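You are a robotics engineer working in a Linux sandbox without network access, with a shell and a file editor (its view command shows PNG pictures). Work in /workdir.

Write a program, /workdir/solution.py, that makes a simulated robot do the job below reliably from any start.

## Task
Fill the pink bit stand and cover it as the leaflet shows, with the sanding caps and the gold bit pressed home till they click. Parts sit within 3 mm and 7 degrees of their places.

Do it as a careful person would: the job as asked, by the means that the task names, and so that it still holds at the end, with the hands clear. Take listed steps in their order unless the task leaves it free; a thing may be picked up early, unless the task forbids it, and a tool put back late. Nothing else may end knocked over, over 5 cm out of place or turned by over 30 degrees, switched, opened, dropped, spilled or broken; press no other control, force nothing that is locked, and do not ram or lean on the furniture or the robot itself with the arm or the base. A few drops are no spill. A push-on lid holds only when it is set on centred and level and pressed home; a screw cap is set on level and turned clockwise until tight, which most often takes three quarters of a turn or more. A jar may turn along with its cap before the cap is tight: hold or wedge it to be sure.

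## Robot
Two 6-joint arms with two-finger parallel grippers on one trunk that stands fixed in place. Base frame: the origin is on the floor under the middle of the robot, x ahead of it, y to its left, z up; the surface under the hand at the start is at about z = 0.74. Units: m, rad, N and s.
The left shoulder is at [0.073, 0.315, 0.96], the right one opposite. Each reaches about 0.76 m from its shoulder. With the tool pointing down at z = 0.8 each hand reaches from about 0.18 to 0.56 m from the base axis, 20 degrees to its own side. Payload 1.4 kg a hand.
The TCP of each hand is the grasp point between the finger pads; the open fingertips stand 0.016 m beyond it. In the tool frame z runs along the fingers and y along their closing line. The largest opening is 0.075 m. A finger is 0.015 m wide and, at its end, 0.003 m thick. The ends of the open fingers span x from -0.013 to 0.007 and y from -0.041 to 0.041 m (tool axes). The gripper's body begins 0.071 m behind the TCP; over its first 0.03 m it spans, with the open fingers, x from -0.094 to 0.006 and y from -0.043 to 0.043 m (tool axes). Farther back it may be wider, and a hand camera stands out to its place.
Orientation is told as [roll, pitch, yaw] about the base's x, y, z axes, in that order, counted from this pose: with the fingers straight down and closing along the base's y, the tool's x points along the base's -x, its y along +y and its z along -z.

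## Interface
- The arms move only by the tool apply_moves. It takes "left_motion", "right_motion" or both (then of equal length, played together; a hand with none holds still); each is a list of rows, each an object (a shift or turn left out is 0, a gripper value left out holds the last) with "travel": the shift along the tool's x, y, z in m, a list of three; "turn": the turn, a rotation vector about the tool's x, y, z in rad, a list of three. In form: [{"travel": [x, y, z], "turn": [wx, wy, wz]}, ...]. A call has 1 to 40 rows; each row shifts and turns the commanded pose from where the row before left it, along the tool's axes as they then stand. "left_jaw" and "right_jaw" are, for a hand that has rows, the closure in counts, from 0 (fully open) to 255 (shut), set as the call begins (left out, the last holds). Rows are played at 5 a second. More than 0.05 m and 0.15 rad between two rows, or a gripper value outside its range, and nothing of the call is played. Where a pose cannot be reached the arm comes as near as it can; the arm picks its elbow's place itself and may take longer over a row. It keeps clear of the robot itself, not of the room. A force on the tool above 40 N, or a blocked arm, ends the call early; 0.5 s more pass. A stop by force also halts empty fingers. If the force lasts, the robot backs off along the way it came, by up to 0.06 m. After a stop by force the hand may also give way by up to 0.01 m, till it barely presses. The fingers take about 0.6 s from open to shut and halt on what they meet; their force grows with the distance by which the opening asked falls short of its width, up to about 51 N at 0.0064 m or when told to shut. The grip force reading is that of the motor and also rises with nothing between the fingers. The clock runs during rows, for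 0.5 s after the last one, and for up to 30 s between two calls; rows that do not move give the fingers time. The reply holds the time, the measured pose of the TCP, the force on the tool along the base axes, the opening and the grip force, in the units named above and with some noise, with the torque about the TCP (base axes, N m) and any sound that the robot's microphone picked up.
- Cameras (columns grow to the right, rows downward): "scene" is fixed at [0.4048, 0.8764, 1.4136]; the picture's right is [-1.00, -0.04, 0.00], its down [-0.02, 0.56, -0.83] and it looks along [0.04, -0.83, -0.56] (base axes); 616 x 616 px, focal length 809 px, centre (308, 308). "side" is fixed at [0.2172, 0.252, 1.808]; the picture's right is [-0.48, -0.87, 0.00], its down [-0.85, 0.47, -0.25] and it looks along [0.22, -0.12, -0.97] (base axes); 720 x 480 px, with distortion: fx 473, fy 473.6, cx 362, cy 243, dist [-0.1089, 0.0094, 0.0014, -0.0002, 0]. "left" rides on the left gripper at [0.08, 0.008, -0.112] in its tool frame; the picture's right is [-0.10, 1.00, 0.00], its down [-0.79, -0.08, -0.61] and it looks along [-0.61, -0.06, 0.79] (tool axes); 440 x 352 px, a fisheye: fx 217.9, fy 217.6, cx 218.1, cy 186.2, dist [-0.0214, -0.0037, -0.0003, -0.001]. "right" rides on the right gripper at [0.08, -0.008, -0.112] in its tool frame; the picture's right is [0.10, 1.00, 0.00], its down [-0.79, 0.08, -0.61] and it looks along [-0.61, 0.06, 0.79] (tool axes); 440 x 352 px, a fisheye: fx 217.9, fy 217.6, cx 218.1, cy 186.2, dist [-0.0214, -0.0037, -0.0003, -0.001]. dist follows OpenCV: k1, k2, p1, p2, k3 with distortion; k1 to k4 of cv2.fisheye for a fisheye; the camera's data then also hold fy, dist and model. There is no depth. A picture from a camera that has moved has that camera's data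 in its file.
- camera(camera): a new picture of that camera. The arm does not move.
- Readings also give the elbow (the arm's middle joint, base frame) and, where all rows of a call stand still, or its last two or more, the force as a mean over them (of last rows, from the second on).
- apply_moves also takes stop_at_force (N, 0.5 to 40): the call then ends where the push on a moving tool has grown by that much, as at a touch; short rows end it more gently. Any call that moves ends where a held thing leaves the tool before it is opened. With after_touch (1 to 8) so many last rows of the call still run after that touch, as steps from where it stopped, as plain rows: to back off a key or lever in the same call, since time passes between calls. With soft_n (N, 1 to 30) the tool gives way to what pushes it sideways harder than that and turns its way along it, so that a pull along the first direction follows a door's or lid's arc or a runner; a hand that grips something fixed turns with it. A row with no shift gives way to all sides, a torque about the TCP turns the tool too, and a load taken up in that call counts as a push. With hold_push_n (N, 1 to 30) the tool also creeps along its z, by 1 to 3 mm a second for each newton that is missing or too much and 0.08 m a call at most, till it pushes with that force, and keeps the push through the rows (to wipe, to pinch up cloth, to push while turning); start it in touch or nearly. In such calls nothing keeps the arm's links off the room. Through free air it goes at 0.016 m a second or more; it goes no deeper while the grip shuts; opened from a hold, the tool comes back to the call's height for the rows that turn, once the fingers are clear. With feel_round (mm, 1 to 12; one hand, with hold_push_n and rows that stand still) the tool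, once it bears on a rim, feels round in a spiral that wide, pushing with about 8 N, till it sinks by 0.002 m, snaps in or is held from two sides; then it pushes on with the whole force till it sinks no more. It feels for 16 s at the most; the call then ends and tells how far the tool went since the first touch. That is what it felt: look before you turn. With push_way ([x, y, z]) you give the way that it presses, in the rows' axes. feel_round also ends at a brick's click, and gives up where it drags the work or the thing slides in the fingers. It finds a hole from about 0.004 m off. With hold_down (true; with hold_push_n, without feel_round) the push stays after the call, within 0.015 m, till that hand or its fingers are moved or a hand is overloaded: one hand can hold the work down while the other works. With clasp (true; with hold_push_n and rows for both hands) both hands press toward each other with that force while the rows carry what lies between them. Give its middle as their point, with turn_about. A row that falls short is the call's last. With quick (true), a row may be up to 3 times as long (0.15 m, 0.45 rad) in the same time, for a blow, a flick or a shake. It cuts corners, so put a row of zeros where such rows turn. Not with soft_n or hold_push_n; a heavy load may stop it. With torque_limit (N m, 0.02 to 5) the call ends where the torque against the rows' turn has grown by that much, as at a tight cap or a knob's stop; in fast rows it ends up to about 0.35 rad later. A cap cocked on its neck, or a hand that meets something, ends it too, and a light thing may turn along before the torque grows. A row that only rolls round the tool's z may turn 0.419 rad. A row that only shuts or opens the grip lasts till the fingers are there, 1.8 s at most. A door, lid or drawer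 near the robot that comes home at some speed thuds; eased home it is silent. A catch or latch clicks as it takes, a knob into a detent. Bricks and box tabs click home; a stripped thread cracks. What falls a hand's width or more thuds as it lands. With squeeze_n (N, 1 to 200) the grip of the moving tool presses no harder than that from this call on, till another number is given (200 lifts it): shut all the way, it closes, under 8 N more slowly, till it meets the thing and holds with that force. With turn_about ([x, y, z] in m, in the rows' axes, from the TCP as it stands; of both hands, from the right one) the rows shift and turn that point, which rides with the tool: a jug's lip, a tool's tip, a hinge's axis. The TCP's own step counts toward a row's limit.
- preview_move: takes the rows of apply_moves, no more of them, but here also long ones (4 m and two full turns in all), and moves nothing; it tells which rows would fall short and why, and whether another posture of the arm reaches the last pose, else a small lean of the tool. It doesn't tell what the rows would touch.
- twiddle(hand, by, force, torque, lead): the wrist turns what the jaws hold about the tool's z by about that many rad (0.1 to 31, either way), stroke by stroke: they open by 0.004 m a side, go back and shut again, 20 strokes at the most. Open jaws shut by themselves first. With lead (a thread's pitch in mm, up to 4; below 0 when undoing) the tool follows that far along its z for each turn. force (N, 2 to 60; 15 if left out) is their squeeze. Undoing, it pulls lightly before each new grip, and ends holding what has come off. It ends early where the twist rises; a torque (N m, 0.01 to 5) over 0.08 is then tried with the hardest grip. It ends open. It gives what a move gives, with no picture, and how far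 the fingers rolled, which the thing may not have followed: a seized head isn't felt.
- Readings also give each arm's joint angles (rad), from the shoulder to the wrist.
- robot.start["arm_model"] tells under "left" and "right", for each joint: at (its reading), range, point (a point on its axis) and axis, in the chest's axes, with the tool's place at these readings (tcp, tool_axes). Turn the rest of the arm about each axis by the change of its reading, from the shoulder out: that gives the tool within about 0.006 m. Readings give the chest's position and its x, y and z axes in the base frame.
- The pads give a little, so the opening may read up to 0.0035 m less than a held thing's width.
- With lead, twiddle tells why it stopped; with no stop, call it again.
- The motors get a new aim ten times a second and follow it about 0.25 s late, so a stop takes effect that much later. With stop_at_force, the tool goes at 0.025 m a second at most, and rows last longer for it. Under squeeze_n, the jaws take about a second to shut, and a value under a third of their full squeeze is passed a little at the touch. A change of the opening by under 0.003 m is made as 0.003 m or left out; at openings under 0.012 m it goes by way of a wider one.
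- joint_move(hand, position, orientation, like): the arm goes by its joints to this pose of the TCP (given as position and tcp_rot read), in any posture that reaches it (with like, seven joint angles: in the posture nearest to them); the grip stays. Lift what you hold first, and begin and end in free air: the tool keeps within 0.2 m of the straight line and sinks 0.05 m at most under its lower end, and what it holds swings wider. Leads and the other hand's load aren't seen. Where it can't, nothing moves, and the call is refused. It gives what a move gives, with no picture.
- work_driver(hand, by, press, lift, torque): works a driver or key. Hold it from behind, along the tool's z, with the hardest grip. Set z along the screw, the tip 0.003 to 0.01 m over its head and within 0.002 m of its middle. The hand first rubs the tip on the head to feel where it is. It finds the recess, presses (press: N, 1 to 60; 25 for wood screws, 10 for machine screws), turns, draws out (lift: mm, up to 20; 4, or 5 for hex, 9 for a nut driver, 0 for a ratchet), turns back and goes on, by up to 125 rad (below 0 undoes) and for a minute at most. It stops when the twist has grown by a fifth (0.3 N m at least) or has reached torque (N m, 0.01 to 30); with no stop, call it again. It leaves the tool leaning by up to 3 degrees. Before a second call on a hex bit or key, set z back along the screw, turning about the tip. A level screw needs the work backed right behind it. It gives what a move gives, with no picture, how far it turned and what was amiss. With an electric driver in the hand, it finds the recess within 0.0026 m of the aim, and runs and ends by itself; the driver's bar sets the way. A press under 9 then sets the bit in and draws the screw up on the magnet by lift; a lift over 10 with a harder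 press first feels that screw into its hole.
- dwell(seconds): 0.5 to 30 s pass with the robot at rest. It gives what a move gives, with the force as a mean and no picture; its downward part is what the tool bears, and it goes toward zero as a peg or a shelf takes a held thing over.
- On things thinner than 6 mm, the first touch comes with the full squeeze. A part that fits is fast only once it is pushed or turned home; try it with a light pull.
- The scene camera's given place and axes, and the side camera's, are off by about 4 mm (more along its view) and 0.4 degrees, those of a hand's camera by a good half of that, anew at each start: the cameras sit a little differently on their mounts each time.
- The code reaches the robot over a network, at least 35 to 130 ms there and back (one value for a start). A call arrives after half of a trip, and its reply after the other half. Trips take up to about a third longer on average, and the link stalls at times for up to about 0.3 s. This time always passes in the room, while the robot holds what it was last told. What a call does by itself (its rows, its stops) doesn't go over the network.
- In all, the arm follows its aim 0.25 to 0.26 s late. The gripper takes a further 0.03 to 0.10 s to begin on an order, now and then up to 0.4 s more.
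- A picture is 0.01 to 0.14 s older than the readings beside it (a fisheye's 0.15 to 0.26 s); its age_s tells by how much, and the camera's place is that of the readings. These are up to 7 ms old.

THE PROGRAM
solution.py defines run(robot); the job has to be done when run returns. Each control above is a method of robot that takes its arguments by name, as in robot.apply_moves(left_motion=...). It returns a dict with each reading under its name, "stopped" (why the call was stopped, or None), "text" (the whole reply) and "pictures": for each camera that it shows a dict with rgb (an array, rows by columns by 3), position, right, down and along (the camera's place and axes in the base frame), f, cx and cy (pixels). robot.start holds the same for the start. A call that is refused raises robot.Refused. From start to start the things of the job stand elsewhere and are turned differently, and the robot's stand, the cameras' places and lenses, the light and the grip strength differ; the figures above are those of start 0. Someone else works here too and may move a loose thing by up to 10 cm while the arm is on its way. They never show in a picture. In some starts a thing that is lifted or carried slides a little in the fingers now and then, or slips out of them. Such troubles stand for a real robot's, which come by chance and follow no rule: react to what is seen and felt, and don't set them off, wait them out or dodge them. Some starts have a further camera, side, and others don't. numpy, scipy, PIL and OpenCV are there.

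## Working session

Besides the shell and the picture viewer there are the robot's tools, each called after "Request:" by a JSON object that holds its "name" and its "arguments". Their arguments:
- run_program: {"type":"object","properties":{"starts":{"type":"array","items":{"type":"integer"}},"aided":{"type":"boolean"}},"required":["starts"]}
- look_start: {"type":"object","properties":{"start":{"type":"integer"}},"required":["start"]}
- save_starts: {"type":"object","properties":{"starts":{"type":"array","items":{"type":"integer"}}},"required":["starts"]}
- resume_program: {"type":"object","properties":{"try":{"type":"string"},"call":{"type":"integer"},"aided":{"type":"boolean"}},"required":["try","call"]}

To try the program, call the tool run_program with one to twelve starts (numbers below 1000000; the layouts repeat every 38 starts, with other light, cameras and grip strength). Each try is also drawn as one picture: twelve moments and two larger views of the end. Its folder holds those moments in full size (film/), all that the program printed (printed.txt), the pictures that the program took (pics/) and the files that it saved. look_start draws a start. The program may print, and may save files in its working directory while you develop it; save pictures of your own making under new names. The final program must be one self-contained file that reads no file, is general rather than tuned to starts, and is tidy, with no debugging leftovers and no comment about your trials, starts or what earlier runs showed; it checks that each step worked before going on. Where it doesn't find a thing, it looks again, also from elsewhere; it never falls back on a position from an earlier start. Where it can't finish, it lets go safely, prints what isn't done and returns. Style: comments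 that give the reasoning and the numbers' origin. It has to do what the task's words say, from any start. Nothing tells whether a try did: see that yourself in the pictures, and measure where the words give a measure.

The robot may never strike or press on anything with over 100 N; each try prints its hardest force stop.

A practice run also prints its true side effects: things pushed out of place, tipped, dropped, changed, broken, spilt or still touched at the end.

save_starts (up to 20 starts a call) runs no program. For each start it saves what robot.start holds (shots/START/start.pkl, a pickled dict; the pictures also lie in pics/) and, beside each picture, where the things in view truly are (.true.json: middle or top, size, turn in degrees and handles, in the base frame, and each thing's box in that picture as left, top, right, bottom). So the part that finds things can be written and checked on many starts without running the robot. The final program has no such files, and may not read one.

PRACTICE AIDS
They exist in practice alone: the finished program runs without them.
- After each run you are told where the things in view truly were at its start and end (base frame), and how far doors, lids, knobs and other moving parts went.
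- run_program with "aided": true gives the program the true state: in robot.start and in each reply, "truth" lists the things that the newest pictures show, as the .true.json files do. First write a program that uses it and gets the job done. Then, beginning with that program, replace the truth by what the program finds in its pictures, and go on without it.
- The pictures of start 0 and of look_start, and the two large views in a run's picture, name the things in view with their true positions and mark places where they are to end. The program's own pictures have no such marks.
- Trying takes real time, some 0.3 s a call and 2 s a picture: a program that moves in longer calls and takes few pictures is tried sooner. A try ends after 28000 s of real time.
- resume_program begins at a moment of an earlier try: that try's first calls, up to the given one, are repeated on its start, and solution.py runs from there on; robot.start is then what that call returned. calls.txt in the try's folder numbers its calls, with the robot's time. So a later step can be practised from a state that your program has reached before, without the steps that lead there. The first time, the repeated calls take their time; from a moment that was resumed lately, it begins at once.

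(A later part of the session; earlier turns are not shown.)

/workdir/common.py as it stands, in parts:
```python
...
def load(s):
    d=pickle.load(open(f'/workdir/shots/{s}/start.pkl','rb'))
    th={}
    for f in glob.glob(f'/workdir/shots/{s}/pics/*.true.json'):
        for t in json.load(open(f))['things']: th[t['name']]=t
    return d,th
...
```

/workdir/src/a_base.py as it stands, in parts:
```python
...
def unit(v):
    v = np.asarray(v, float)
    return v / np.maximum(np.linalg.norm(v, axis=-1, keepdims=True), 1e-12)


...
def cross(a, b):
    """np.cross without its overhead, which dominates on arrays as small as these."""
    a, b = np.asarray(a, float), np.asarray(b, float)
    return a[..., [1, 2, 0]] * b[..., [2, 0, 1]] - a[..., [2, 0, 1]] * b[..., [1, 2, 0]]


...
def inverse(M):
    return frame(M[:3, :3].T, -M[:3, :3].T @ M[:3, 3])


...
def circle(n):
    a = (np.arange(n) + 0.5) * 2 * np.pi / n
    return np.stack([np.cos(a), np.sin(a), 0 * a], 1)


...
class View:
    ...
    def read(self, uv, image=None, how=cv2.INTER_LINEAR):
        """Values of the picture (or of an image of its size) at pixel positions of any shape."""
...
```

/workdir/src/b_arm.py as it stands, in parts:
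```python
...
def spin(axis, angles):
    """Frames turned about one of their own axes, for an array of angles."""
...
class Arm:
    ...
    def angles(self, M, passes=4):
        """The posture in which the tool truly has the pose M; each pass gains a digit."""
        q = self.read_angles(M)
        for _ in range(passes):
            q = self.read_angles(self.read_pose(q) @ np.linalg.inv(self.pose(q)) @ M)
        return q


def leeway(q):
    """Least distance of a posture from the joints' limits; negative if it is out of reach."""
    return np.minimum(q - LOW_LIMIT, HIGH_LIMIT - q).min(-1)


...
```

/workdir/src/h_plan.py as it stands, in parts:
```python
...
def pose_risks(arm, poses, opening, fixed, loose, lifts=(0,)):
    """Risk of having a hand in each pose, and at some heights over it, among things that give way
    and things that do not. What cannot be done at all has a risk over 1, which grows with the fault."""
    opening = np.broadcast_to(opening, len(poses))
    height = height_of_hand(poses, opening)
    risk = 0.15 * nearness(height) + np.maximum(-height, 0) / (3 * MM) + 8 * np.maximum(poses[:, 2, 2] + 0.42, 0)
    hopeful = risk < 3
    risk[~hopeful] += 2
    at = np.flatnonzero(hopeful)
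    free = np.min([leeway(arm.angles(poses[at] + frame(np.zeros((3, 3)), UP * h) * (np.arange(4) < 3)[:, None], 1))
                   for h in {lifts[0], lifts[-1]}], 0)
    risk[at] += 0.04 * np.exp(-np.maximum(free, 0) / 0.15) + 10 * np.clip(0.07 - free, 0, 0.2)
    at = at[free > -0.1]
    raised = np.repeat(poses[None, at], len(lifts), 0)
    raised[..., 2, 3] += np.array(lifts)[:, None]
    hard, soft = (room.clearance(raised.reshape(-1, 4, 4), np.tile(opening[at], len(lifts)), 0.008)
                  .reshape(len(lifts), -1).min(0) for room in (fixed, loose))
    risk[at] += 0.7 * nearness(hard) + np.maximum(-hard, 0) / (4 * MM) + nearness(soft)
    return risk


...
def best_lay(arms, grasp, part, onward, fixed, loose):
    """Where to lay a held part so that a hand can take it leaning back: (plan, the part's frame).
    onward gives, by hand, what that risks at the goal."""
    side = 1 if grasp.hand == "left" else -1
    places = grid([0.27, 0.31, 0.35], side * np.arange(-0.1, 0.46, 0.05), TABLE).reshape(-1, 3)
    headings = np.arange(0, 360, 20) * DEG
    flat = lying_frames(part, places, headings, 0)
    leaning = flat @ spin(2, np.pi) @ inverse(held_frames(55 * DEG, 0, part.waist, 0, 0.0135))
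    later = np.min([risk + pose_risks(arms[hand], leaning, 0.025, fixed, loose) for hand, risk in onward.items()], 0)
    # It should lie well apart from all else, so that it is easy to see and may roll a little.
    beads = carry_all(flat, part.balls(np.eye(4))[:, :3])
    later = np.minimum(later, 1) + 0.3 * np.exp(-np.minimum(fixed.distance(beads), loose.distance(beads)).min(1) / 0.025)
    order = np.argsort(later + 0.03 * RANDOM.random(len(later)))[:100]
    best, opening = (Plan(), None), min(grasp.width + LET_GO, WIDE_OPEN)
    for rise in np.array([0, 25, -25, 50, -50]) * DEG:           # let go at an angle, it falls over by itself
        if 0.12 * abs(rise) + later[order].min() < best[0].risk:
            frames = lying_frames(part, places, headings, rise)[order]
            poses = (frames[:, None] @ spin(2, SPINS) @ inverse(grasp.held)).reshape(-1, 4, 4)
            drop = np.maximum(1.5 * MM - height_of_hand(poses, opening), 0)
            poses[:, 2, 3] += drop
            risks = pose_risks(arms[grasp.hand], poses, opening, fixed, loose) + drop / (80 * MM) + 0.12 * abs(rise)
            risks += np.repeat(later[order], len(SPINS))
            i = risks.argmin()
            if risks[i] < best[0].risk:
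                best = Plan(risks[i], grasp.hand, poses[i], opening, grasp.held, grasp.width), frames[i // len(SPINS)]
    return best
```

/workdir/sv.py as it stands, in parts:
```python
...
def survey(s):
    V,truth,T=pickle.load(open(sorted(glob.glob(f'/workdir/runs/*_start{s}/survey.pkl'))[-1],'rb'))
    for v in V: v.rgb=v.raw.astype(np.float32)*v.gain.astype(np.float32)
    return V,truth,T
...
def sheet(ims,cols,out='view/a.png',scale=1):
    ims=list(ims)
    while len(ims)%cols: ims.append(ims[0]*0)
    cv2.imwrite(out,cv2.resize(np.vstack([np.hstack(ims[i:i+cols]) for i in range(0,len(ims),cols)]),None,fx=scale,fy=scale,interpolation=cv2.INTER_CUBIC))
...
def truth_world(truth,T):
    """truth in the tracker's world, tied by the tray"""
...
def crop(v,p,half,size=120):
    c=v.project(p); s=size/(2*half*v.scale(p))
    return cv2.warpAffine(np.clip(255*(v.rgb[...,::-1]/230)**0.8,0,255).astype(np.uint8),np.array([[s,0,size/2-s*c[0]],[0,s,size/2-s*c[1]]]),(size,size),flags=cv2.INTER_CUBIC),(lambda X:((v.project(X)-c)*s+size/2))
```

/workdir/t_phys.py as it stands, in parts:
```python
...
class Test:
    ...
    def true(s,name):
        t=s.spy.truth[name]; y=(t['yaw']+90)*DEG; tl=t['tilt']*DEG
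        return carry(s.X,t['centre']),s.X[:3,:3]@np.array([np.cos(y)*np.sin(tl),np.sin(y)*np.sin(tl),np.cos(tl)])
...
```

```bash
cd /workdir; cat t_phys.py; cat det3.py; cat sv.py; cat plan2.py; cat dv.py
```

```text
import sys,os; sys.path.insert(0,'/workdir')
from devrig import *
FOG=Room([Box((0.3,-0.6,0),(0.8,0.6,0.80)),Box((0.38,-0.5,0),(0.8,-0.06,0.855)),Box((0.67,-0.6,0),(0.9,0.6,1.1))])
START=int(os.getcwd().split('start')[-1])
class Test:
    def __init__(s,robot):
        s.spy=Spy(robot); s.rig=Rig(s.spy); s.parts=make_parts(); s.dump=[]; s.extra=[]; s.held=None
    def boxes(s):
        T=s.rig.tracker; return [b.at(T.body('tray')) for b in TRAY_BOXES]+[b.at(T.body('stand')) for b in STAND_BOXES+[CUP_BOX]]
    def fixed(s): B=s.boxes(); return Room(B+s.extra,[box_balls(b) for b in B])
    def loose(s,but=None): return Room([],[p.balls() for p in s.parts.values() if p.centre is not None and p is not but])
    def room(s,but=None): return Room(s.boxes()+s.extra+FOG.boxes[2:],[s.loose(but).balls])
    def look(s,hand,tag=''):
        v=s.rig.look(hand); s.dump.append((tag,slim(v,s.rig),dict(s.spy.truth))); return v
    def see(s,hand,target,az,el,dist,jaw=None,room=FOG):
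        target=np.array(target); a=bearing(hand,target)+az*DEG
        want=np.array([np.cos(a)*np.cos(el*DEG),np.sin(a)*np.cos(el*DEG),-np.sin(el*DEG)])
        poses,sight=s.rig.viewpoints(hand,target,room,(dist,dist*1.15,dist*1.3))
        i=np.argmin(angle(sight,want)+2*np.log(norm(sight)))
        s.rig.travel(hand,poses[i],room,jaw=jaw); return s.look(hand,'see')
    def true(s,name):
        t=s.spy.truth[name]; y=(t['yaw']+90)*DEG; tl=t['tilt']*DEG
        return carry(s.X,t['centre']),s.X[:3,:3]@np.array([np.cos(y)*np.sin(tl),np.sin(y)*np.sin(tl),np.cos(tl)])
    def survey(s):
        rig=s.rig; see=s.see
        for h in HANDS: rig.travel(h,PARKED[h],FOG)
        V=[see('right',(0.48,-0.12,0.75),0,58,0.32), see('right',(0.48,0.0,0.75),10,62,0.26)]; rig.travel('right',PARKED['right'],FOG)
        V+=[see('left',(0.48,0.14,0.75),0,58,0.32), see('left',(0.48,0.05,0.75),-25,65,0.28)]
        t=rig.tracker.body('tray')[:3,3]+UP*0.015
        for az,el,d in ((-70,45,0.2),(-20,85,0.19),(0,42,0.17),(45,60,0.19),(85,45,0.2)): V.append(see('left',t+(0.03*EX if el>80 else 0),az,el,d,0.004))
        sm=s.spy.truth['small mandrel']
        s.X=rig.tracker.body('tray')@inverse(flat_frame(*sm['centre'][:2],(sm['yaw']+90)*DEG)@frame(None,(-0.032,0.016,0)))
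        c=s.spy.truth['cover']; s.extra=[Box((-0.1,-0.038,0),(0.1,0.038,0.085),None,s.X@flat_frame(*c['centre'][:2],c['yaw']*DEG)),
                                         Box((-0.014,-0.014,0),(0.014,0.014,0.115),None,s.X@flat_frame(*s.spy.truth['handpiece']['centre'][:2],0))]
        B=s.boxes(); V=[v.without([carry(rig.tracker.body('stand'),h+circle(12)*0.009) for h in HOLES.values()],0) for v in V]
        pk=colour_peaks(V,B,COLOURS[6:],(0.3,-0.1,TABLE+0.003),(0.68,0.45,0.79),8)
        for n,part in s.parts.items():
            cands=pk[part.colour]
            if n in s.spy.truth: p=min(cands,key=lambda c:norm(s.true(n)[0]-c[1]))[1]
            elif n=='gold': p=cands[0][1]
            else: p=[c for c in cands if min(norm(c[1]-s.parts[k].centre) for k in ('small cap','medium cap'))>0.012][0][1]
            f=Fit(part,Patches(V,p,part.colour,B),p,UP,3*MM,2,lambda c,a:unrest(part,c,a,B))
            if f.axis[2]<-0.8: f.axis=UP
            part.centre,part.axis=f.centre,f.axis
            if f.axis[2]>0.93: part.axis=UP; part.centre[2]=0.746+part.middle
        s.V=V
    def onward(s,part,G):
        holds=holds_of(part)
        return {h:hold_risks(s.rig.arms[h],G,holds,LET_GO,s.fixed(),s.loose(part))[1].min(1)+np.where([k.by_shank for k in holds],np.inf,0) for h in HANDS}
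    def pick(s,part,g,squeeze=12):
        rig=s.rig; h=g.hand
        log('pick',part.name,h,f'risk {g.risk:.2f} slant {g.hold.slant/DEG:.0f} h {g.hold.height/MM:.0f} depth {g.hold.origin[2]/MM:.1f} w {g.hold.width/MM:.1f} open {g.opening/MM:.0f} z',g.pose[:3,2].round(2).tolist())
        if norm(rig.pose(OTHER[h])[:3,3]-PARKED[OTHER[h]][:3,3])>0.05: rig.travel(OTHER[h],PARKED[OTHER[h]],s.room())
        rig.travel(h,shifted(g.pose,UP*0.035),s.room(),jaw=g.opening)
        v=s.look(h,'hover '+part.name)
        rig.line(h,carry(g.pose,g.hold.origin)+UP*0.012-rig.pose(h)[:3,:3]@g.hold.origin); rig.settle(h,carry(g.pose,g.hold.origin)+UP*0.012,g.hold.origin)
        rig.line(h,carry(g.pose,g.hold.origin)-rig.pose(h)[:3,:3]@g.hold.origin); miss=rig.settle(h,carry(g.pose,g.hold.origin),g.hold.origin,tries=2)
        s.look(h,'down '+part.name)
        rig.play(h,[],hold=6,jaw=0,squeeze_n=squeeze); o=rig.opening(h)
        M=inverse(rig.pose(h))@part.frame()
        rig.line(h,rig.pose(h)[:3,3]+UP*0.035)
        log('  marks',v.marks,'miss',miss/MM,'opening',o/MM,rig.opening(h)/MM,'grip',rig.reply[h+'_grip_force'],'turn',gap(rig.pose(h),g.pose)[1]/DEG)
        s.look(h,'lifted '+part.name)
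    def watch(s,hand,part,target,n=2):
        rig=s.rig; w=OTHER[hand]; V=[s.look(hand,'own '+part.name)]; room=s.room(part); dirs=[unit(target-V[0].eye)]
        for k in range(n):
            poses,sight=rig.viewpoints(w,target,room,(0.14,0.17,0.2,0.24)); d=unit(sight)
            line=target-sight[:,None]*np.linspace(0.06,1,16)[:,None]
            clear=np.minimum(hand_distance(carry(inverse(rig.pose(hand)),line),rig.opening(hand)),room.distance(line)).min(1)
            div=np.min([np.arcsin(np.abs(cross(unit(d*(1,1,0)),unit(e*(1,1,0)))[:,2])) for e in dirs],0)
            el=-np.arcsin(d[:,2])
            sc=np.minimum(div,1)-1.2*np.log(norm(sight))-np.abs(el-38*DEG)-np.maximum(0.004-clear,0)*300
            i=sc.argmax(); rig.travel(w,poses[i],room,jaw=0.004); dirs.append(d[i]); V.append(s.look(w,'watch '+part.name))
            log(f'  watch div {div[i]/DEG:.0f} el {el[i]/DEG:.0f} d {norm(sight[i]):.2f} clear {clear[i]/MM:.0f}',V[-1].marks,V[0].marks)
        return V
    def true_frame(s,part,expect):
        c,a=s.true(part.name)
        st=s.spy.truth['stand']; St=flat_frame(*st['centre'][:2],st['yaw']*DEG)@frame(None,(-0.0243,0,0))
        a=max([a,a*(-1,-1,1)],key=lambda x:x@expect[:3,2])
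        return frame(turn_onto(UP,a),c-a*part.length/2)
    def insert(s,part,g,G,deep,n=2):
        rig=s.rig; h=g.hand
        poses,risks=hold_risks(rig.arms[h],G,[g.hold],LET_GO,s.fixed(),s.loose(part)); goal=poses[0,risks[0].argmin()]
        log('  goal risk',risks.min().round(2),'z',goal[:3,2].round(2).tolist())
        M=g.hold.M
        rig.travel(h,shifted(goal,UP*(deep+0.012)),s.room(part),part.balls(M))
        s.watch(h,part,carry(rig.pose(h)@M,UP*0.008),n)
        if part.name in s.spy.truth:
            F=s.true_frame(part,rig.pose(h)@M); E=rig.pose(h)@M
            log('  in hand: foot off',(F[:3,3]-E[:3,3])@rig.pose(h)[:3,:3]/MM,'axis off',angle(F[:3,2],E[:3,2])/DEG,'tilt',angle(F[:3,2],UP)/DEG)
            M=inverse(rig.pose(h))@F
        foot=M[:3,3]
        rig.settle(h,G[:3,3]+UP*(deep+0.004),foot)
        rig.line(h,G[:3,3]-rig.pose(h)[:3,:3]@foot,pace=0.006)
        log('  down miss',(G[:3,3]-carry(rig.pose(h),foot))/MM,rig.reply[h+'_contact_force'],[l for l in rig.reply['text'].splitlines() if 'heard' in l])
        s.look(OTHER[h],'in '+part.name)
        rig.jaws(h,g.hold.width+LET_GO); rig.line(h,rig.pose(h)[:3,3]+UP*0.04)
        s.look(OTHER[h],'after '+part.name)
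        if part.name in s.spy.truth:
            F=s.true_frame(part,G); log('  result',(F[:3,3]-G[:3,3])/MM,angle(F[:3,2],UP)/DEG); part.put(F)
        else: part.put(G)
    def press(s,hand,top,force,tag):
        rig=s.rig; arm=rig.arms[hand]; tip=np.array([0.0018,0,TIP])
        az,tl=[a.ravel() for a in np.meshgrid(bearing(hand,top)+np.arange(-60,61,15)*DEG,np.arange(0,46,5)*DEG)]
        poses=placed(tool_axes(az,tl),top+UP*0.008,tip); ok=leeway(arm.angles(poses))>0.15
        i=np.argmin(np.where(ok,tl+0.1*np.abs(az-bearing(hand,top)),9)); log('press tilt',tl[i]/DEG)
        rig.travel(hand,poses[i],s.room(),jaw=0); s.look(hand,'prepress'); rig.settle(hand,top+UP*0.003,tip)
        for f in force:
            rig.play(hand,[],hold=12,hold_push_n=f,push_way=(-UP@rig.pose(hand)[:3,:3]).tolist()); rig.aim[hand]=reading_pose(rig.reply,hand)
            log('  push',f,(carry(rig.pose(hand),tip)-top)/MM,rig.reply[hand+'_contact_force'],rig.reply['text'].replace('\n',' | ')[:60],[l for l in rig.reply['text'].splitlines() if not l.startswith(('left','right','time','chest'))])
            s.look(OTHER[hand],'push '+tag)
            if tag in s.spy.truth: log('   truth',(s.true(tag)[0]-top)/MM,s.spy.truth[tag]['tilt'])
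        rig.line(hand,rig.pose(hand)[:3,3]+UP*0.05); rig.line(hand,rig.pose(hand)[:3,3]+UP*0.02); s.look(OTHER[hand],'pressed '+tag)
        if tag in s.spy.truth: log('   truth',(s.true(tag)[0]-top)/MM,s.spy.truth[tag]['tilt'])
    def bit(s,name):
        part=s.parts[name]; G=s.rig.tracker.body('stand')@frame(None,HOLES[name]-UP*0.010)
        g=best_grasp(s.rig.arms,part.frame(),holds_of(part),s.onward(part,G),s.fixed(),s.loose())
        if g.risk>0.5: log('no grasp',name); return
        s.pick(part,g); s.insert(part,g,G,0.010)
    def cap(s,size):
        part=s.parts[size+' cap']; m=s.parts[size+' mandrel']; G=frame(None,m.point(m.length)-UP*0.005)
        g=best_grasp(s.rig.arms,part.frame(),holds_of(part),{h:hold_risks(s.rig.arms[h],shifted(G,UP*0.005),holds_of(part),LET_GO,s.fixed(),Room())[1].min(1) for h in HANDS},s.fixed(),s.loose())
        s.pick(part,g,8); s.insert(part,g,G,0.005,1)
        s.press(g.hand,part.point(part.length),(5,12,20,30),part.name)
def station(s,hand,part,M,tag=''):
    rig=s.rig; w=OTHER[hand]; sg=1 if hand=='left' else -1; P=np.array([0.31,0,0.92])
    H=placed(tool_axes(0,35*DEG,-sg*50*DEG),P,(0.008,0,0.014)); d=H[:3,1]*-np.sign(H[2,1])
    W=placed(tool_axes(-sg*30*DEG,-25*DEG,sg*35*DEG),P-d*0.125,rig.arms[w].true_mount[:3,3])
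    rig.travel(hand,H,s.room(part),part.balls(M)); rig.travel(w,W,s.room(part),jaw=0.004)
    s.look(w,'station '+part.name+tag); s.dump[-1][1].M=M; s.look(hand,'stown '+part.name+tag); s.dump[-1][1].M=M
    rig.travel(w,PARKED[w],s.room(part))
Test.station=station
def poke(s,h,goal,foot,top,a,b,deep,name):
    rig=s.rig; fwd=unit(goal[:3,2]*(1,1,0)); lat=cross(UP,fwd); aim=top+(a*fwd+b*lat)*MM
    rig.follow(h,rig.straight(h,rig.pose(h),placed(goal,aim+UP*0.008,foot)),0.02)
    rig.line(h,aim+UP*0.004-rig.pose(h)[:3,:3]@foot); m0=rig.settle(h,aim+UP*0.0035,foot,0.5*MM,4); R=rig.pose(h)[:3,:3]
    rig.line(h,aim-UP*deep-R@foot,pace=0.003); d=carry(rig.pose(h),foot)-top
    s.look(h,'poke'); tr=s.spy.truth.get(name,{'centre':[0,0,0],'tilt':0})
    msg=[(a,b),np.array([m0@fwd,m0@lat,m0[2]])/MM,'end',np.array([d@fwd,d@lat,d[2]])/MM,round(rig.reply[h+'_contact_force'][2]),tr['centre'][2],tr['tilt']]
    ok=d[2]<-deep+0.0016
    if ok:
        rig.line(h,top+(d*(1,1,0))-UP*0.010-R@foot,pace=0.003); d=carry(rig.pose(h),foot)-top; s.look(h,'in'); tr=s.spy.truth.get(name,tr)
        msg+=['deep',np.array([d@fwd,d@lat,d[2]])/MM,round(rig.reply[h+'_contact_force'][2]),tr['centre'][2],tr['tilt']]
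    log(*msg); return ok
Test.poke=poke
from det2 import *
from j_scene import *
import j_scene
def boxes_of(T): return [b.at(T.body(n)) for n in ('tray','stand') for b in LANDMARK_BOXES[n]]
if __name__=='__main__':
  for s in map(int,sys.argv[1:]):
    parts=make_parts()
    V,truth,T=survey(s); tw,X=truth_world(truth,T); B=boxes_of(T); V=V[1:10]
    V=[v.without([carry(T.body('stand'),h+circle(12)*0.009) for h in HOLES.values()],0) for v in V]
    c=T.body('tray')[:3,3]; t0=time.time(); out=[]; ims=[]; res={}; taken=NO_LOAD
    for k,colour in enumerate(COLOURS[6:14]+['cap','mandrel','gold']):
        grp=[p for p in parts.values() if p.colour==colour]
        taken=np.concatenate([NO_LOAD]+[p.balls() for p in parts.values() if p.centre is not None and p not in grp])
        F=find_parts(V,B,grp,(c[0]-0.19,c[1]-0.19,TABLE+0.003),(c[0]+0.19,c[1]+0.19,0.79),taken,[])
        for p,f in F.items(): p.centre,p.axis=f.centre,f.axis
        for part in grp:
            n=part.name; th=true_heads(part,tw)
            if part not in F: out.append(n+': NONE'); continue
            f=F[part]; res[n]=(f.centre,f.axis); e=''
            if th is not None:
                h,a=min(th,key=lambda t:norm(t[0]-f.centre)+0.001*angle(t[1],f.axis)); e=f'{norm(h-f.centre)/MM:.1f}/{angle(a,f.axis)/DEG:.0f}'
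                if norm(h-f.centre)>0.003 or angle(a,f.axis)>15*DEG: e='**'+e
            out.append(f'{n[:3]}{n.split()[-1][0] if " " in n else ""} {e} m{f.merit:.2f}')
            if '**' in e:
              for v in (Patches(V,f.centre,colour,B,NO_LOAD).views*4)[:4]:
                im=draw(part,f.centre,f.axis,v); cv2.putText(im,f'{s} {n[:7]} {e[:2]}',(2,105),0,0.35,(0,255,255)); ims.append(im)
    print(s,round(time.time()-t0),'|'.join(out),flush=True); pickle.dump(res,open(f'cache_fit{s}.pkl','wb'))
    pickle.dump(ims,open(f'view/fit{s}.pkl','wb'))
import sys,pickle,glob; sys.path.insert(0,'/workdir/src')
from f_rig import *
np.set_printoptions(precision=2,suppress=True,linewidth=170)
def survey(s):
    V,truth,T=pickle.load(open(sorted(glob.glob(f'/workdir/runs/*_start{s}/survey.pkl'))[-1],'rb'))
    for v in V: v.rgb=v.raw.astype(np.float32)*v.gain.astype(np.float32)
    return V,truth,T
def show(v,mask=True):
    im=np.clip(v.rgb*1.15,0,255)[...,::-1].astype(np.uint8).copy()
    if mask: cv2.drawContours(im,cv2.findContours(v.free,cv2.RETR_LIST,cv2.CHAIN_APPROX_NONE)[0],-1,(0,255,0),1)
    return im
def sheet(ims,cols,out='view/a.png',scale=1):
    ims=list(ims)
    while len(ims)%cols: ims.append(ims[0]*0)
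    cv2.imwrite(out,cv2.resize(np.vstack([np.hstack(ims[i:i+cols]) for i in range(0,len(ims),cols)]),None,fx=scale,fy=scale,interpolation=cv2.INTER_CUBIC))
if __name__=='__main__':
    V,truth,T=survey(sys.argv[1]); sheet([show(v) for v in V[1:]],4)
STARTS=[1,2,3,4,5,6,8,10,14,18,23,25,31,37]
def key(n): return n.replace(' polisher','').replace(' brush bit','').replace(' felt bit','').replace('sanding ','').replace('drill ','').replace('clear dust ','').replace('bit ','')
def truth_world(truth,T):
    """truth in the tracker's world, tied by the tray"""
    sm=truth['small mandrel']; yaw=(sm['yaw']+90)*DEG
    Tt=flat_frame(*sm['centre'][:2],yaw)@frame(None,(-0.032,0.016,0)); X=T.body('tray')@inverse(Tt)
    out={}
    for n,t in truth.items():
        y=(t['yaw']+90)*DEG; tl=t['tilt']*DEG
        out[key(n)]=(carry(X,t['centre']),X[:3,:3]@np.array([np.cos(y)*np.sin(tl),np.sin(y)*np.sin(tl),np.cos(tl)]),t)
    return out,X
def crop(v,p,half,size=120):
    c=v.project(p); s=size/(2*half*v.scale(p))
    return cv2.warpAffine(np.clip(255*(v.rgb[...,::-1]/230)**0.8,0,255).astype(np.uint8),np.array([[s,0,size/2-s*c[0]],[0,s,size/2-s*c[1]]]),(size,size),flags=cv2.INTER_CUBIC),(lambda X:((v.project(X)-c)*s+size/2))
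from det3 import *
if __name__=='__main__':
  parts=make_parts()
  for s in map(int,sys.argv[1:]):
    V,truth,T=survey(s); tw,X=truth_world(truth,T); B=boxes_of(T); res=pickle.load(open(f'cache_fit{s}.pkl','rb'))
    for n,p in parts.items(): p.centre,p.axis=res.get(n,(np.array([0.3,0.6,0.746]),EX)); p.come_to_rest(B)
    S=T.body('stand'); t0=time.time(); row=[]
    for n,part in parts.items():
        fixed=Room(B,[box_balls(b) for b in B]); loose=Room([],[p.balls() for p in parts.values()])
        if n in HOLES: G=S@frame(None,HOLES[n]-UP*0.010)
        elif part.is_cap: G=S@frame(None,HOLES[n.replace('cap','mandrel')]+UP*0.02)
        else: G=S@frame(None,CUP+UP*0.05)
        others=Room([],[p.balls() for p in parts.values() if p is not part and not (part.is_cap and p.name==n.replace('cap','mandrel'))])
        on={h:goal_risks(T.arms[h],part,G,fixed,others) for h in HANDS}
        d=min([best_grasp(T.arms[h],h,part,on[h],fixed,loose) for h in HANDS],key=lambda p:p.risk); x=''
        if d.risk>0.18:
            a=min([best_grasp(T.arms[h],h,part,None,fixed,loose) for h in HANDS],key=lambda p:p.risk)
            x=f'/{a.risk:.2f}'+('' if a.held is None else 'e' if a.width==part.length else 's' if a.width<3*MM else '')
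            if a.risk<9: l,F=best_lay(T.arms,a,part,{h:on[h][18] for h in HANDS},fixed,others); x+=f'+{l.risk:.2f}'
            if a.risk>0.3: x='**'+x
        if part.axis[2]<0.9 or d.risk>0.1: row.append(f'{n[:3]}{"^" if part.axis[2]>0.9 else "_"}{d.risk if d.risk<1 else 9:.2f}{x}'.replace('0.','.').replace('9.00',''))
        part.put(G@frame(None,-UP*0.004))
    print(s,round(time.time()-t0),' '.join(row),flush=True)
from sv import *
from h_plan import *
def dump(run):
    D=pickle.load(open(f'runs/{run}/dump.pkl','rb'))
    for t,v,_ in D: v.rgb=v.raw.astype(np.float32)*v.gain.astype(np.float32)
    return D
if __name__=='__main__':
    D=dump(sys.argv[1]); ims=[]
    for t,v,_ in D:
        if any(k in t for k in sys.argv[3:]):
            im=show(v,False); cv2.putText(im,t+' '+''.join(m[0] for m in v.marks),(5,340),0,0.6,(0,255,255),2); ims.append(im)
    sheet(ims,int(sys.argv[2]))
```

View /workdir/start0/pics/000_scene.png

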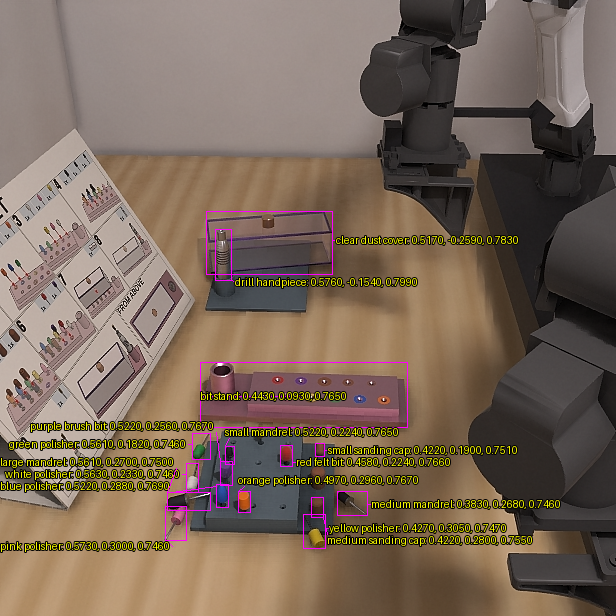

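```bash
cd /workdir; cat big3.py | head -40; cat ga1.py; ls runs/018_start41; tail -30 runs/018_start41/log.txt; cat det2.py | head -30
```

```text
from sv import *
import c_marks
def fitbody(v,M,edges_fn,spread):
    S=np.diag(spread**2)
    for r in (9,4):
        L=v.seen_from(M); e=edges_fn(L.eye); mo,cov,ag=register(L,e,S,np.zeros(6),r); M=M@mo
    L=v.seen_from(M); return M,ag,L.shows(L.project(e.point)).sum()
if __name__=='__main__':
  offs=[];res=[]
  for s in STARTS:
    V,truth,T=survey(s); tw,X=truth_world(truth,T); row=[]
    t=tw['cover'][2]; Ct=X@flat_frame(*t['centre'][:2],t['yaw']*DEG)
    h=tw['handpiece'][2]; Ht=X@flat_frame(*h['centre'][:2],(h['yaw']+90)*DEG)
    for v in V[10:13]:
        g=cover_guesses(v)
        if not g: row.append('c-'); 
        else:
            M,ag,n=fitbody(v,g[0],cover_edges,SHOVED+PROPPED); d=carry(M,(0,0,0.0375))-tw['cover'][0]; y=(np.arctan2(M[1,0],M[0,0])-np.arctan2(Ct[1,0],Ct[0,0])+np.pi/2)%np.pi-np.pi/2
            row.append(f'c {ag:.0f}/{n} {np.round(d/MM).astype(int)} y{y/DEG:.0f} t{angle(M[:3,2],UP)/DEG:.0f}/{t["tilt"]}')
            if ag>0.6*n:
                L=v.seen_from(M); e=cover_edges(L.eye); ok,uv,nn,tr=find_edges(L,e,3); res+=list(zip(e.group[ok],np.sum((uv-L.project(e.point[ok]))*nn,1)/L.scale(e.point[ok])/MM))
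        g=plate_guesses(v)
        if not g: row.append('p-')
        else:
            M,ag,n=fitbody(v,g[0],plate_edges,SHOVED+ON_TABLE+np.array([0,0,.002,.01,.01,0])); o=carry(inverse(M),Ht[:3,3])[:2]; row.append(f'p {ag:.0f}/{n} {np.round(o/MM).astype(int)}')
    print(s,' | '.join(row))
  res=np.array(res); print([round(np.median(res[res[:,0]==g,1]),2) for g in range(16)])
from dv import *
from i_gauge import *
import time
parts=make_parts(); ims=[]; res=[]
for run in sys.argv[1:]:
    for t,v,tr in dump(run):
        if t.startswith('station'):
            name=t[8:].replace(' after',''); part=parts[name]
            h=OTHER[v.camera]; P=v.poses[h]; o=v.openings[h]+0.001
            v.free=View.__new__(View).__class__(v.camera,dict(rgb=v.raw,f=v.focal[0],cx=v.centre[0],cy=v.centre[1],model='fisheye',dist=v.dist,right=[1,0,0],down=[0,1,0],along=[0,0,1],position=[0,0,0])).free
            t0=time.time(); r=gauge(v,P,o,part,v.M)
            if r is None: print(run,t,'none'); continue
            M,ag,seen,L=r; d=twist(inverse(v.M)@M)
            print(run,t,f'{time.time()-t0:.2f}s ag {ag:.0f}/{seen}','foot(x,y,z part)',d[:3]/MM,'turn',d[3:]/DEG)
            e=finger_sides(L.eye,o); L.free=v.free; ok,uv,n,_=find_edges(L,e,3); r=np.full(42,np.nan); r[ok]=np.sum((uv-L.project(e.point[ok]))*n,1)/L.scale(e.point[ok])/MM; res.append(r)
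            im,pr=crop(L,np.array([0.005,0,0.015]),0.036,300); im=np.ascontiguousarray(im)
            for p in pr(e.point): cv2.circle(im,tuple(int(x) for x in p),0,(0,255,0),-1)
            for p in pr(carry(M,part_sides(part,L.seen_from(M).eye).point)): cv2.circle(im,tuple(int(x) for x in p),0,(255,255,0),-1)
            ims.append(im)
print(np.nanmedian(res,0).round(2))
sheet(ims,5)
calls.txt
dump.pkl
film
film.png
log.txt
pics
printed.txt
solution.py
pick green left risk 0.01 slant 55 h 33 depth 5.0 w 12.0 open 26 z [0.77, 0.28, -0.57]
  marks ['tray', 'stand'] miss [-0.3 -1.2  0.6] opening 10.9 10.9 grip 51.7 turn 0.47701548710877045
(-3.5, 0) [ 0.   0.2 -0.4] end [-1.7 -0.2 -2. ] 2 0.78 0
(-2.8, 0) [-0.8 -0.1 -0.3] end [-2.1  0.7 -1.5] 1 0.78 1
(-2.1, 0) [ 0.1 -0.6  0.4] end [-0.6 -0.6 -1. ] 5 0.781 0
(-1.4, 0) [-0.7 -1.  -0.6] end [-1.9  0.2 -3.5] 2 0.778 1 deep [ -1.6  -0.3 -10.1] 3 0.772 1
(-0.7, 0) [ 0.2 -0.7 -0.1] end [-0.1 -1.3 -1. ] 8 0.781 1
(0, 0) [ 0.  -0.1 -0.1] end [ 0.2 -0.5 -0.8] 9 0.781 0
(0.7, 0) [-0.3 -0.4  0. ] end [ 1.6 -0.5  0.8] 9 0.783 0
(1.4, 0) [-0.2 -0.3 -0. ] end [5.5 0.4 1. ] 8 0.783 1
(2.1, 0) [-0.3 -0.7  0. ] end [6.  0.6 1. ] 8 0.783 0
from det1 import *
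import os
def peaks_of(s,V,B):
    f=f'cache_pk{s}.pkl'
    if os.path.exists(f): return pickle.load(open(f,'rb'))
    pk=colour_peaks(V,B,COLOURS[6:],(0.25,-0.5,TABLE+0.003),(0.72,0.55,0.79),8); pickle.dump(pk,open(f,'wb')); return pk
def draw(part,c,a,v,half=0.04,size=110):
    im,pr=crop(v,c-(0 if part.is_cap else 0.012)*a,half if not part.is_cap else 0.025,size)
    u,w=across(a); pts=np.concatenate([c+(z-part.middle)*a+r*(circle(16)[:,:1]*u+circle(16)[:,1:2]*w) for z,r in part.profile])
    h=cv2.convexHull((pr(pts)*16).astype(np.int32)); 
    for p in h[::1,0]: cv2.circle(im,tuple(int(x/16) for x in p),0,(255,255,0),-1)
    f=pr(c-part.middle*a); cv2.circle(im,tuple(int(x) for x in f),2,(0,0,255),1)
    return im
if __name__=='__main__':
  parts=make_parts()
  for s in map(int,sys.argv[1:]):
    V,truth,T=survey(s); tw,X=truth_world(truth,T); B=boxes_of(T)
    V=[v.without([carry(T.body('stand'),h+circle(12)*0.009) for h in HOLES.values()],0) for v in V]
    pk=peaks_of(s,V,B); ims=[]; t0=time.time(); out=[]
    for n,part in parts.items():
        th=true_heads(part,tw)
        cands=pk[part.colour]
        if th is not None:
            sc,p=min(cands,key=lambda c:min(norm(h-c[1]) for h,_ in th))
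            if min(norm(h-p) for h,_ in th)>0.012: out.append(f'{n}: no peak'); continue
        elif n=='gold': sc,p=cands[0]
        else: continue
        P=Patches(V,p,part.colour,B)
        f=Fit(part,P,p,UP,3*MM,2,lambda c,a:unrest(part,c,a,B))
        if th is not None:
```

```bash
cd /workdir; ls runs | tr '\n' ' '; for f in runs/016_start*/log.txt; do echo $f; grep -A12 -E "^press" $f | cut -c1-230 | head -42; done | head -90
```

```text
002_start1 004_start0 005_start0 006_start0 006_start38 006_start76 007_start0 008_start0 009_start0 010_start0 011_start0 012_start0 013_start0 014_start1 014_start2 015_start10 015_start14 015_start18 015_start23 015_start25 015_start3 015_start31 015_start37 015_start4 015_start5 015_start6 015_start8 016_start1 016_start2 016_start3 016_start4 017_start117 017_start155 017_start193 017_start3 017_start41 017_start79 018_start117 018_start2 018_start3 018_start4 018_start41 018_start5 018_start79 runs/016_start1/log.txt
runs/016_start2/log.txt
runs/016_start3/log.txt
runs/016_start4/log.txt
```

```bash
cd /workdir; python - <<'E'
import re
s=open('src/h_plan.py').read()
s=s.replace("leaning = flat @ spin(2, np.pi) @ inverse(","leaning = flat @ inverse(")
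old=s[s.index("    free = np.min([leeway"):s.index("    hard, soft =")]
new='''    raised = np.repeat(poses[None, at], len(lifts), 0)
    raised[..., 2, 3] += np.array(lifts)[:, None]
    free = leeway(arm.angles(raised[::max(len(lifts) - 1, 1)], 1)).min(0)
    risk[at] += 0.04 * np.exp(-np.maximum(free, 0) / 0.15) + 10 * np.clip(0.07 - free, 0, 0.2)
    at, raised = at[free > -0.1], raised[:, free > -0.1]
'''
s=s.replace(old,new)
open('src/h_plan.py','w').write(s)
E
OMP_NUM_THREADS=1 python plan2.py 1 2 3
```

```text
1 11 ora_.13 gre_.12 yel_/.20e+.05 whi_/.13+.06 med_/.05s+.11 lar_/.05s+.06 sma_.17 lar_.11 pur_/.12s+.06 red_/.07+.06
2 10 ora_/.14+.05 med_/.04s+.11 lar_/.07s+.06 med_/.05+.06 red_.50/.24e+.05
3 7 yel_/.14s+.05 whi_.43**/.32+.05 lar_.08 sma^.16 pur_/.03+.06
```

```bash
cd /workdir; grep -l "press" runs/*/log.txt; for f in $(grep -l "press" runs/*/log.txt); do echo $f; grep -E -B4 -A12 "^press" $f | cut -c1-260 | head -24; done | head -100
```

```text
runs/018_start2/log.txt
runs/018_start4/log.txt
runs/018_start5/log.txt
runs/018_start2/log.txt
cap down 2 [-0.7  0.6 -4.3] [5.1, -2.8, -1.3] False [0.781, 0.796]
cap down 5 [ 0.9 -0.1 -3.5] [-4.8, 2.1, 0.3] False [0.782, 0.798]
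cap down 8 [-0.3 -0.1 -7.7] [0.1, -0.8, 1.2] False [0.778, 0.793]
cap {'name': 'small sanding cap', 'centre': [0.514, 0.042, 0.783], 'size': [0.01, 0.01, 0.015], 'yaw': -140.0, 'tilt': 2, 'foot_top_z': [0.775, 0.791]} {'name': 'small mandrel', 'centre': [0.514, 0.041, 0.766], 'size': [0.009, 0.009, 0.039], 'yaw': -107.0, 'ti
press tilt 14.999999999999998
  push 3 [ 1.  -1.1 -6. ] [-1.6, 1.0, 4.7] time_s: 173.8 | left_position: [0.5126, 0.0385, 0.8072] | le []
   truth [  0.7   1.6 -11.9] 3
  push 8 [ 1.9 -1.5 -7.8] [2.1, 0.0, 11.3] time_s: 176.8 | left_position: [0.5134, 0.0381, 0.8053] | le ['heard: snap']
   truth [  0.8   0.6 -12.9] 3
  push 15 [ 3.9 -2.1 -9.6] [1.6, -0.1, 16.9] time_s: 179.8 | left_position: [0.5152, 0.0374, 0.8035] | le []
   truth [  2.8  -0.3 -12.9] 7
  push 22 [  4.1  -2.5 -10.6] [-2.6, 2.8, 22.8] time_s: 182.8 | left_position: [0.5153, 0.037, 0.8025] | lef []
   truth [  2.8  -0.3 -12.9] 8
  push 30 [  1.7  -1.7 -17.4] [-2.5, 0.7, 29.8] time_s: 185.9 | left_position: [0.513, 0.0379, 0.7957] | lef []
   truth [  3.8  -0.2 -12.9] 10
   truth [ -0.3   1.5 -11.9] 1
cap {'name': 'small sanding cap', 'centre': [0.515, 0.041, 0.782], 'size': [0.01, 0.01, 0.015], 'yaw': -141.0, 'tilt': 1, 'foot_top_z': [0.774, 0.789]} {'name': 'small mandrel', 'centre': [0.514, 0.041, 0.766], 'size': [0.009, 0.009, 0.039], 'yaw': -108.0, 'ti
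runs/018_start4/log.txt
cap down 2 [-0.3  0.2 -0.8] [0.4, 0.5, 1.2] False None
cap down 5 [ 0.  -0.3 -4.7] [-1.4, 1.9, 1.5] False None
cap down 8 [-0.3 -0.1 -8.6] [-0.1, 0.6, 1.2] False None
cap None {'name': 'large mandrel', 'centre': [0.497, -0.073, 0.77], 'size': [0.015, 0.015, 0.048], 'yaw': -141.0, 'tilt': 0, 'foot_top_z': [0.746, 0.794]}
press tilt 29.999999999999996
  push 3 [  3.   -1.7 -14.4] [-0.9, 0.5, 5.3] time_s: 160.3 | left_position: [0.4998, -0.0679, 0.8134] | l []
  push 8 [  4.2  -2.5 -16.7] [-4.1, 3.7, 10.8] time_s: 163.6 | left_position: [0.5009, -0.0688, 0.8109] | l ['heard: snap']
  push 15 [  5.   -2.5 -17.7] [-5.4, 3.6, 16.4] time_s: 166.8 | left_position: [0.5017, -0.0688, 0.8098] | l []
  push 22 [  6.   -2.7 -19.6] [-5.4, 5.1, 23.1] time_s: 170.0 | left_position: [0.5026, -0.069, 0.8078] | le []
  push 30 [ 20.  -13.3 -44.6] [-2.5, 1.7, 8.6] time_s: 173.3 | left_position: [0.5156, -0.0804, 0.7816] | l []
cap None {'name': 'large mandrel', 'centre': [0.496, -0.072, 0.77], 'size': [0.015, 0.015, 0.048], 'yaw': -140.0, 'tilt': 4, 'foot_top_z': [0.745, 0.795]}
runs/018_start5/log.txt
cap down 2 [ 0.1 -0.6 -1.1] [-0.8, 0.1, 1.2] False [0.789, 0.808]
cap down 5 [-0.3 -0.1 -5.4] [1.5, -0.7, 0.4] False [0.784, 0.803]
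cap down 8 [-0.1  0.1 -8.3] [-1.7, 1.2, 1.4] False [0.782, 0.801]
cap {'name': 'medium sanding cap', 'centre': [0.536, -0.06, 0.785], 'size': [0.013, 0.013, 0.019], 'yaw': -150.0, 'tilt': 1, 'foot_top_z': [0.775, 0.794]} {'name': 'medium mandrel', 'centre': [0.536, -0.06, 0.768], 'size': [0.012, 0.012, 0.043], 'yaw': -158.0,
press tilt 35.0
  push 3 [ 2.3 -2.3 -9.1] [-4.3, 3.2, 5.7] time_s: 140.4 | left_position: [0.5365, -0.0539, 0.8032] | l []
   truth [  3.5  -1.5 -17.7] 6
  push 8 [  3.4  -2.3 -10.8] [-4.6, 3.1, 10.4] time_s: 143.6 | left_position: [0.5376, -0.0539, 0.8013] | l ['heard: snap']
   truth [  3.6  -2.5 -18.7] 9
  push 15 [  3.9  -3.  -13. ] [-5.2, 4.0, 18.5] time_s: 146.7 | left_position: [0.538, -0.0546, 0.799] | lef []
   truth [  4.6  -2.5 -18.7] 11
  push 22 [  3.9  -3.8 -14.2] [-8.1, 6.8, 23.9] time_s: 149.9 | left_position: [0.538, -0.0554, 0.7976] | le []
   truth [  4.6  -3.5 -18.7] 12
  push 30 [  2.6  -3.3 -21.8] [-12.4, 9.4, 32.2] time_s: 153.1 | left_position: [0.5366, -0.0549, 0.7899] | l []
   truth [  4.6  -3.5 -18.7] 13
   truth [  1.5  -0.5 -17.7] 4
cap {'name': 'medium sanding cap', 'centre': [0.537, -0.061, 0.784], 'size': [0.013, 0.013, 0.019], 'yaw': -154.0, 'tilt': 4, 'foot_top_z': [0.774, 0.794]} {'name': 'medium mandrel', 'centre': [0.536, -0.06, 0.767], 'size': [0.012, 0.012, 0.043], 'yaw': -163.0
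```

```bash
cd /workdir; cat > hp1.py <<'E'
from sv import *
ims=[]
for s in (3,8):
    V,truth,T=survey(s); tw,X=truth_world(truth,T); c=tw['handpiece'][0]; print(tw['handpiece'][2],len(V))
    for v in V[10:13]:
        im,pr=crop(v,c,0.07,400); im=np.ascontiguousarray(im); side=unit(cross(UP,c-v.eye))
        for z in range(0,111,10):
            for r in (-0.013,0.013):
                p=pr(c+UP*(z-53)*MM+side*r); cv2.circle(im,tuple(int(x) for x in p),1,(0,255,0),-1)
        ims.append(im)
sheet(ims,3)
E
python hp1.py; ls start0/pics; python - <<'E'
import json,glob
f=glob.glob('/workdir/shots/0/pics/*scene*.true.json') or glob.glob('/workdir/shots/*/pics/*scene*.true.json')
for t in json.load(open(f[0])):
    if any(k in t['name'] for k in ('cover','hand','stand')): print(t)
E
```

```text
{'name': 'drill handpiece', 'centre': [0.581, -0.23, 0.799], 'size': [0.02, 0.02, 0.106], 'yaw': -86.0, 'tilt': 0, 'foot_top_z': [0.746, 0.852]} 13
{'name': 'drill handpiece', 'centre': [0.575, -0.235, 0.799], 'size': [0.02, 0.02, 0.106], 'yaw': -90.0, 'tilt': 0, 'foot_top_z': [0.746, 0.852]} 13
000_left.json
000_left.png
000_right.json
000_right.png
000_scene.json
000_scene.png
000_side.json
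000_side.pngTraceback (most recent call last):
  File "<stdin>", line 4, in <module>
  File "<stdin>", line 4, in <genexpr>
TypeError: string indices must be integers, not 'str'
```

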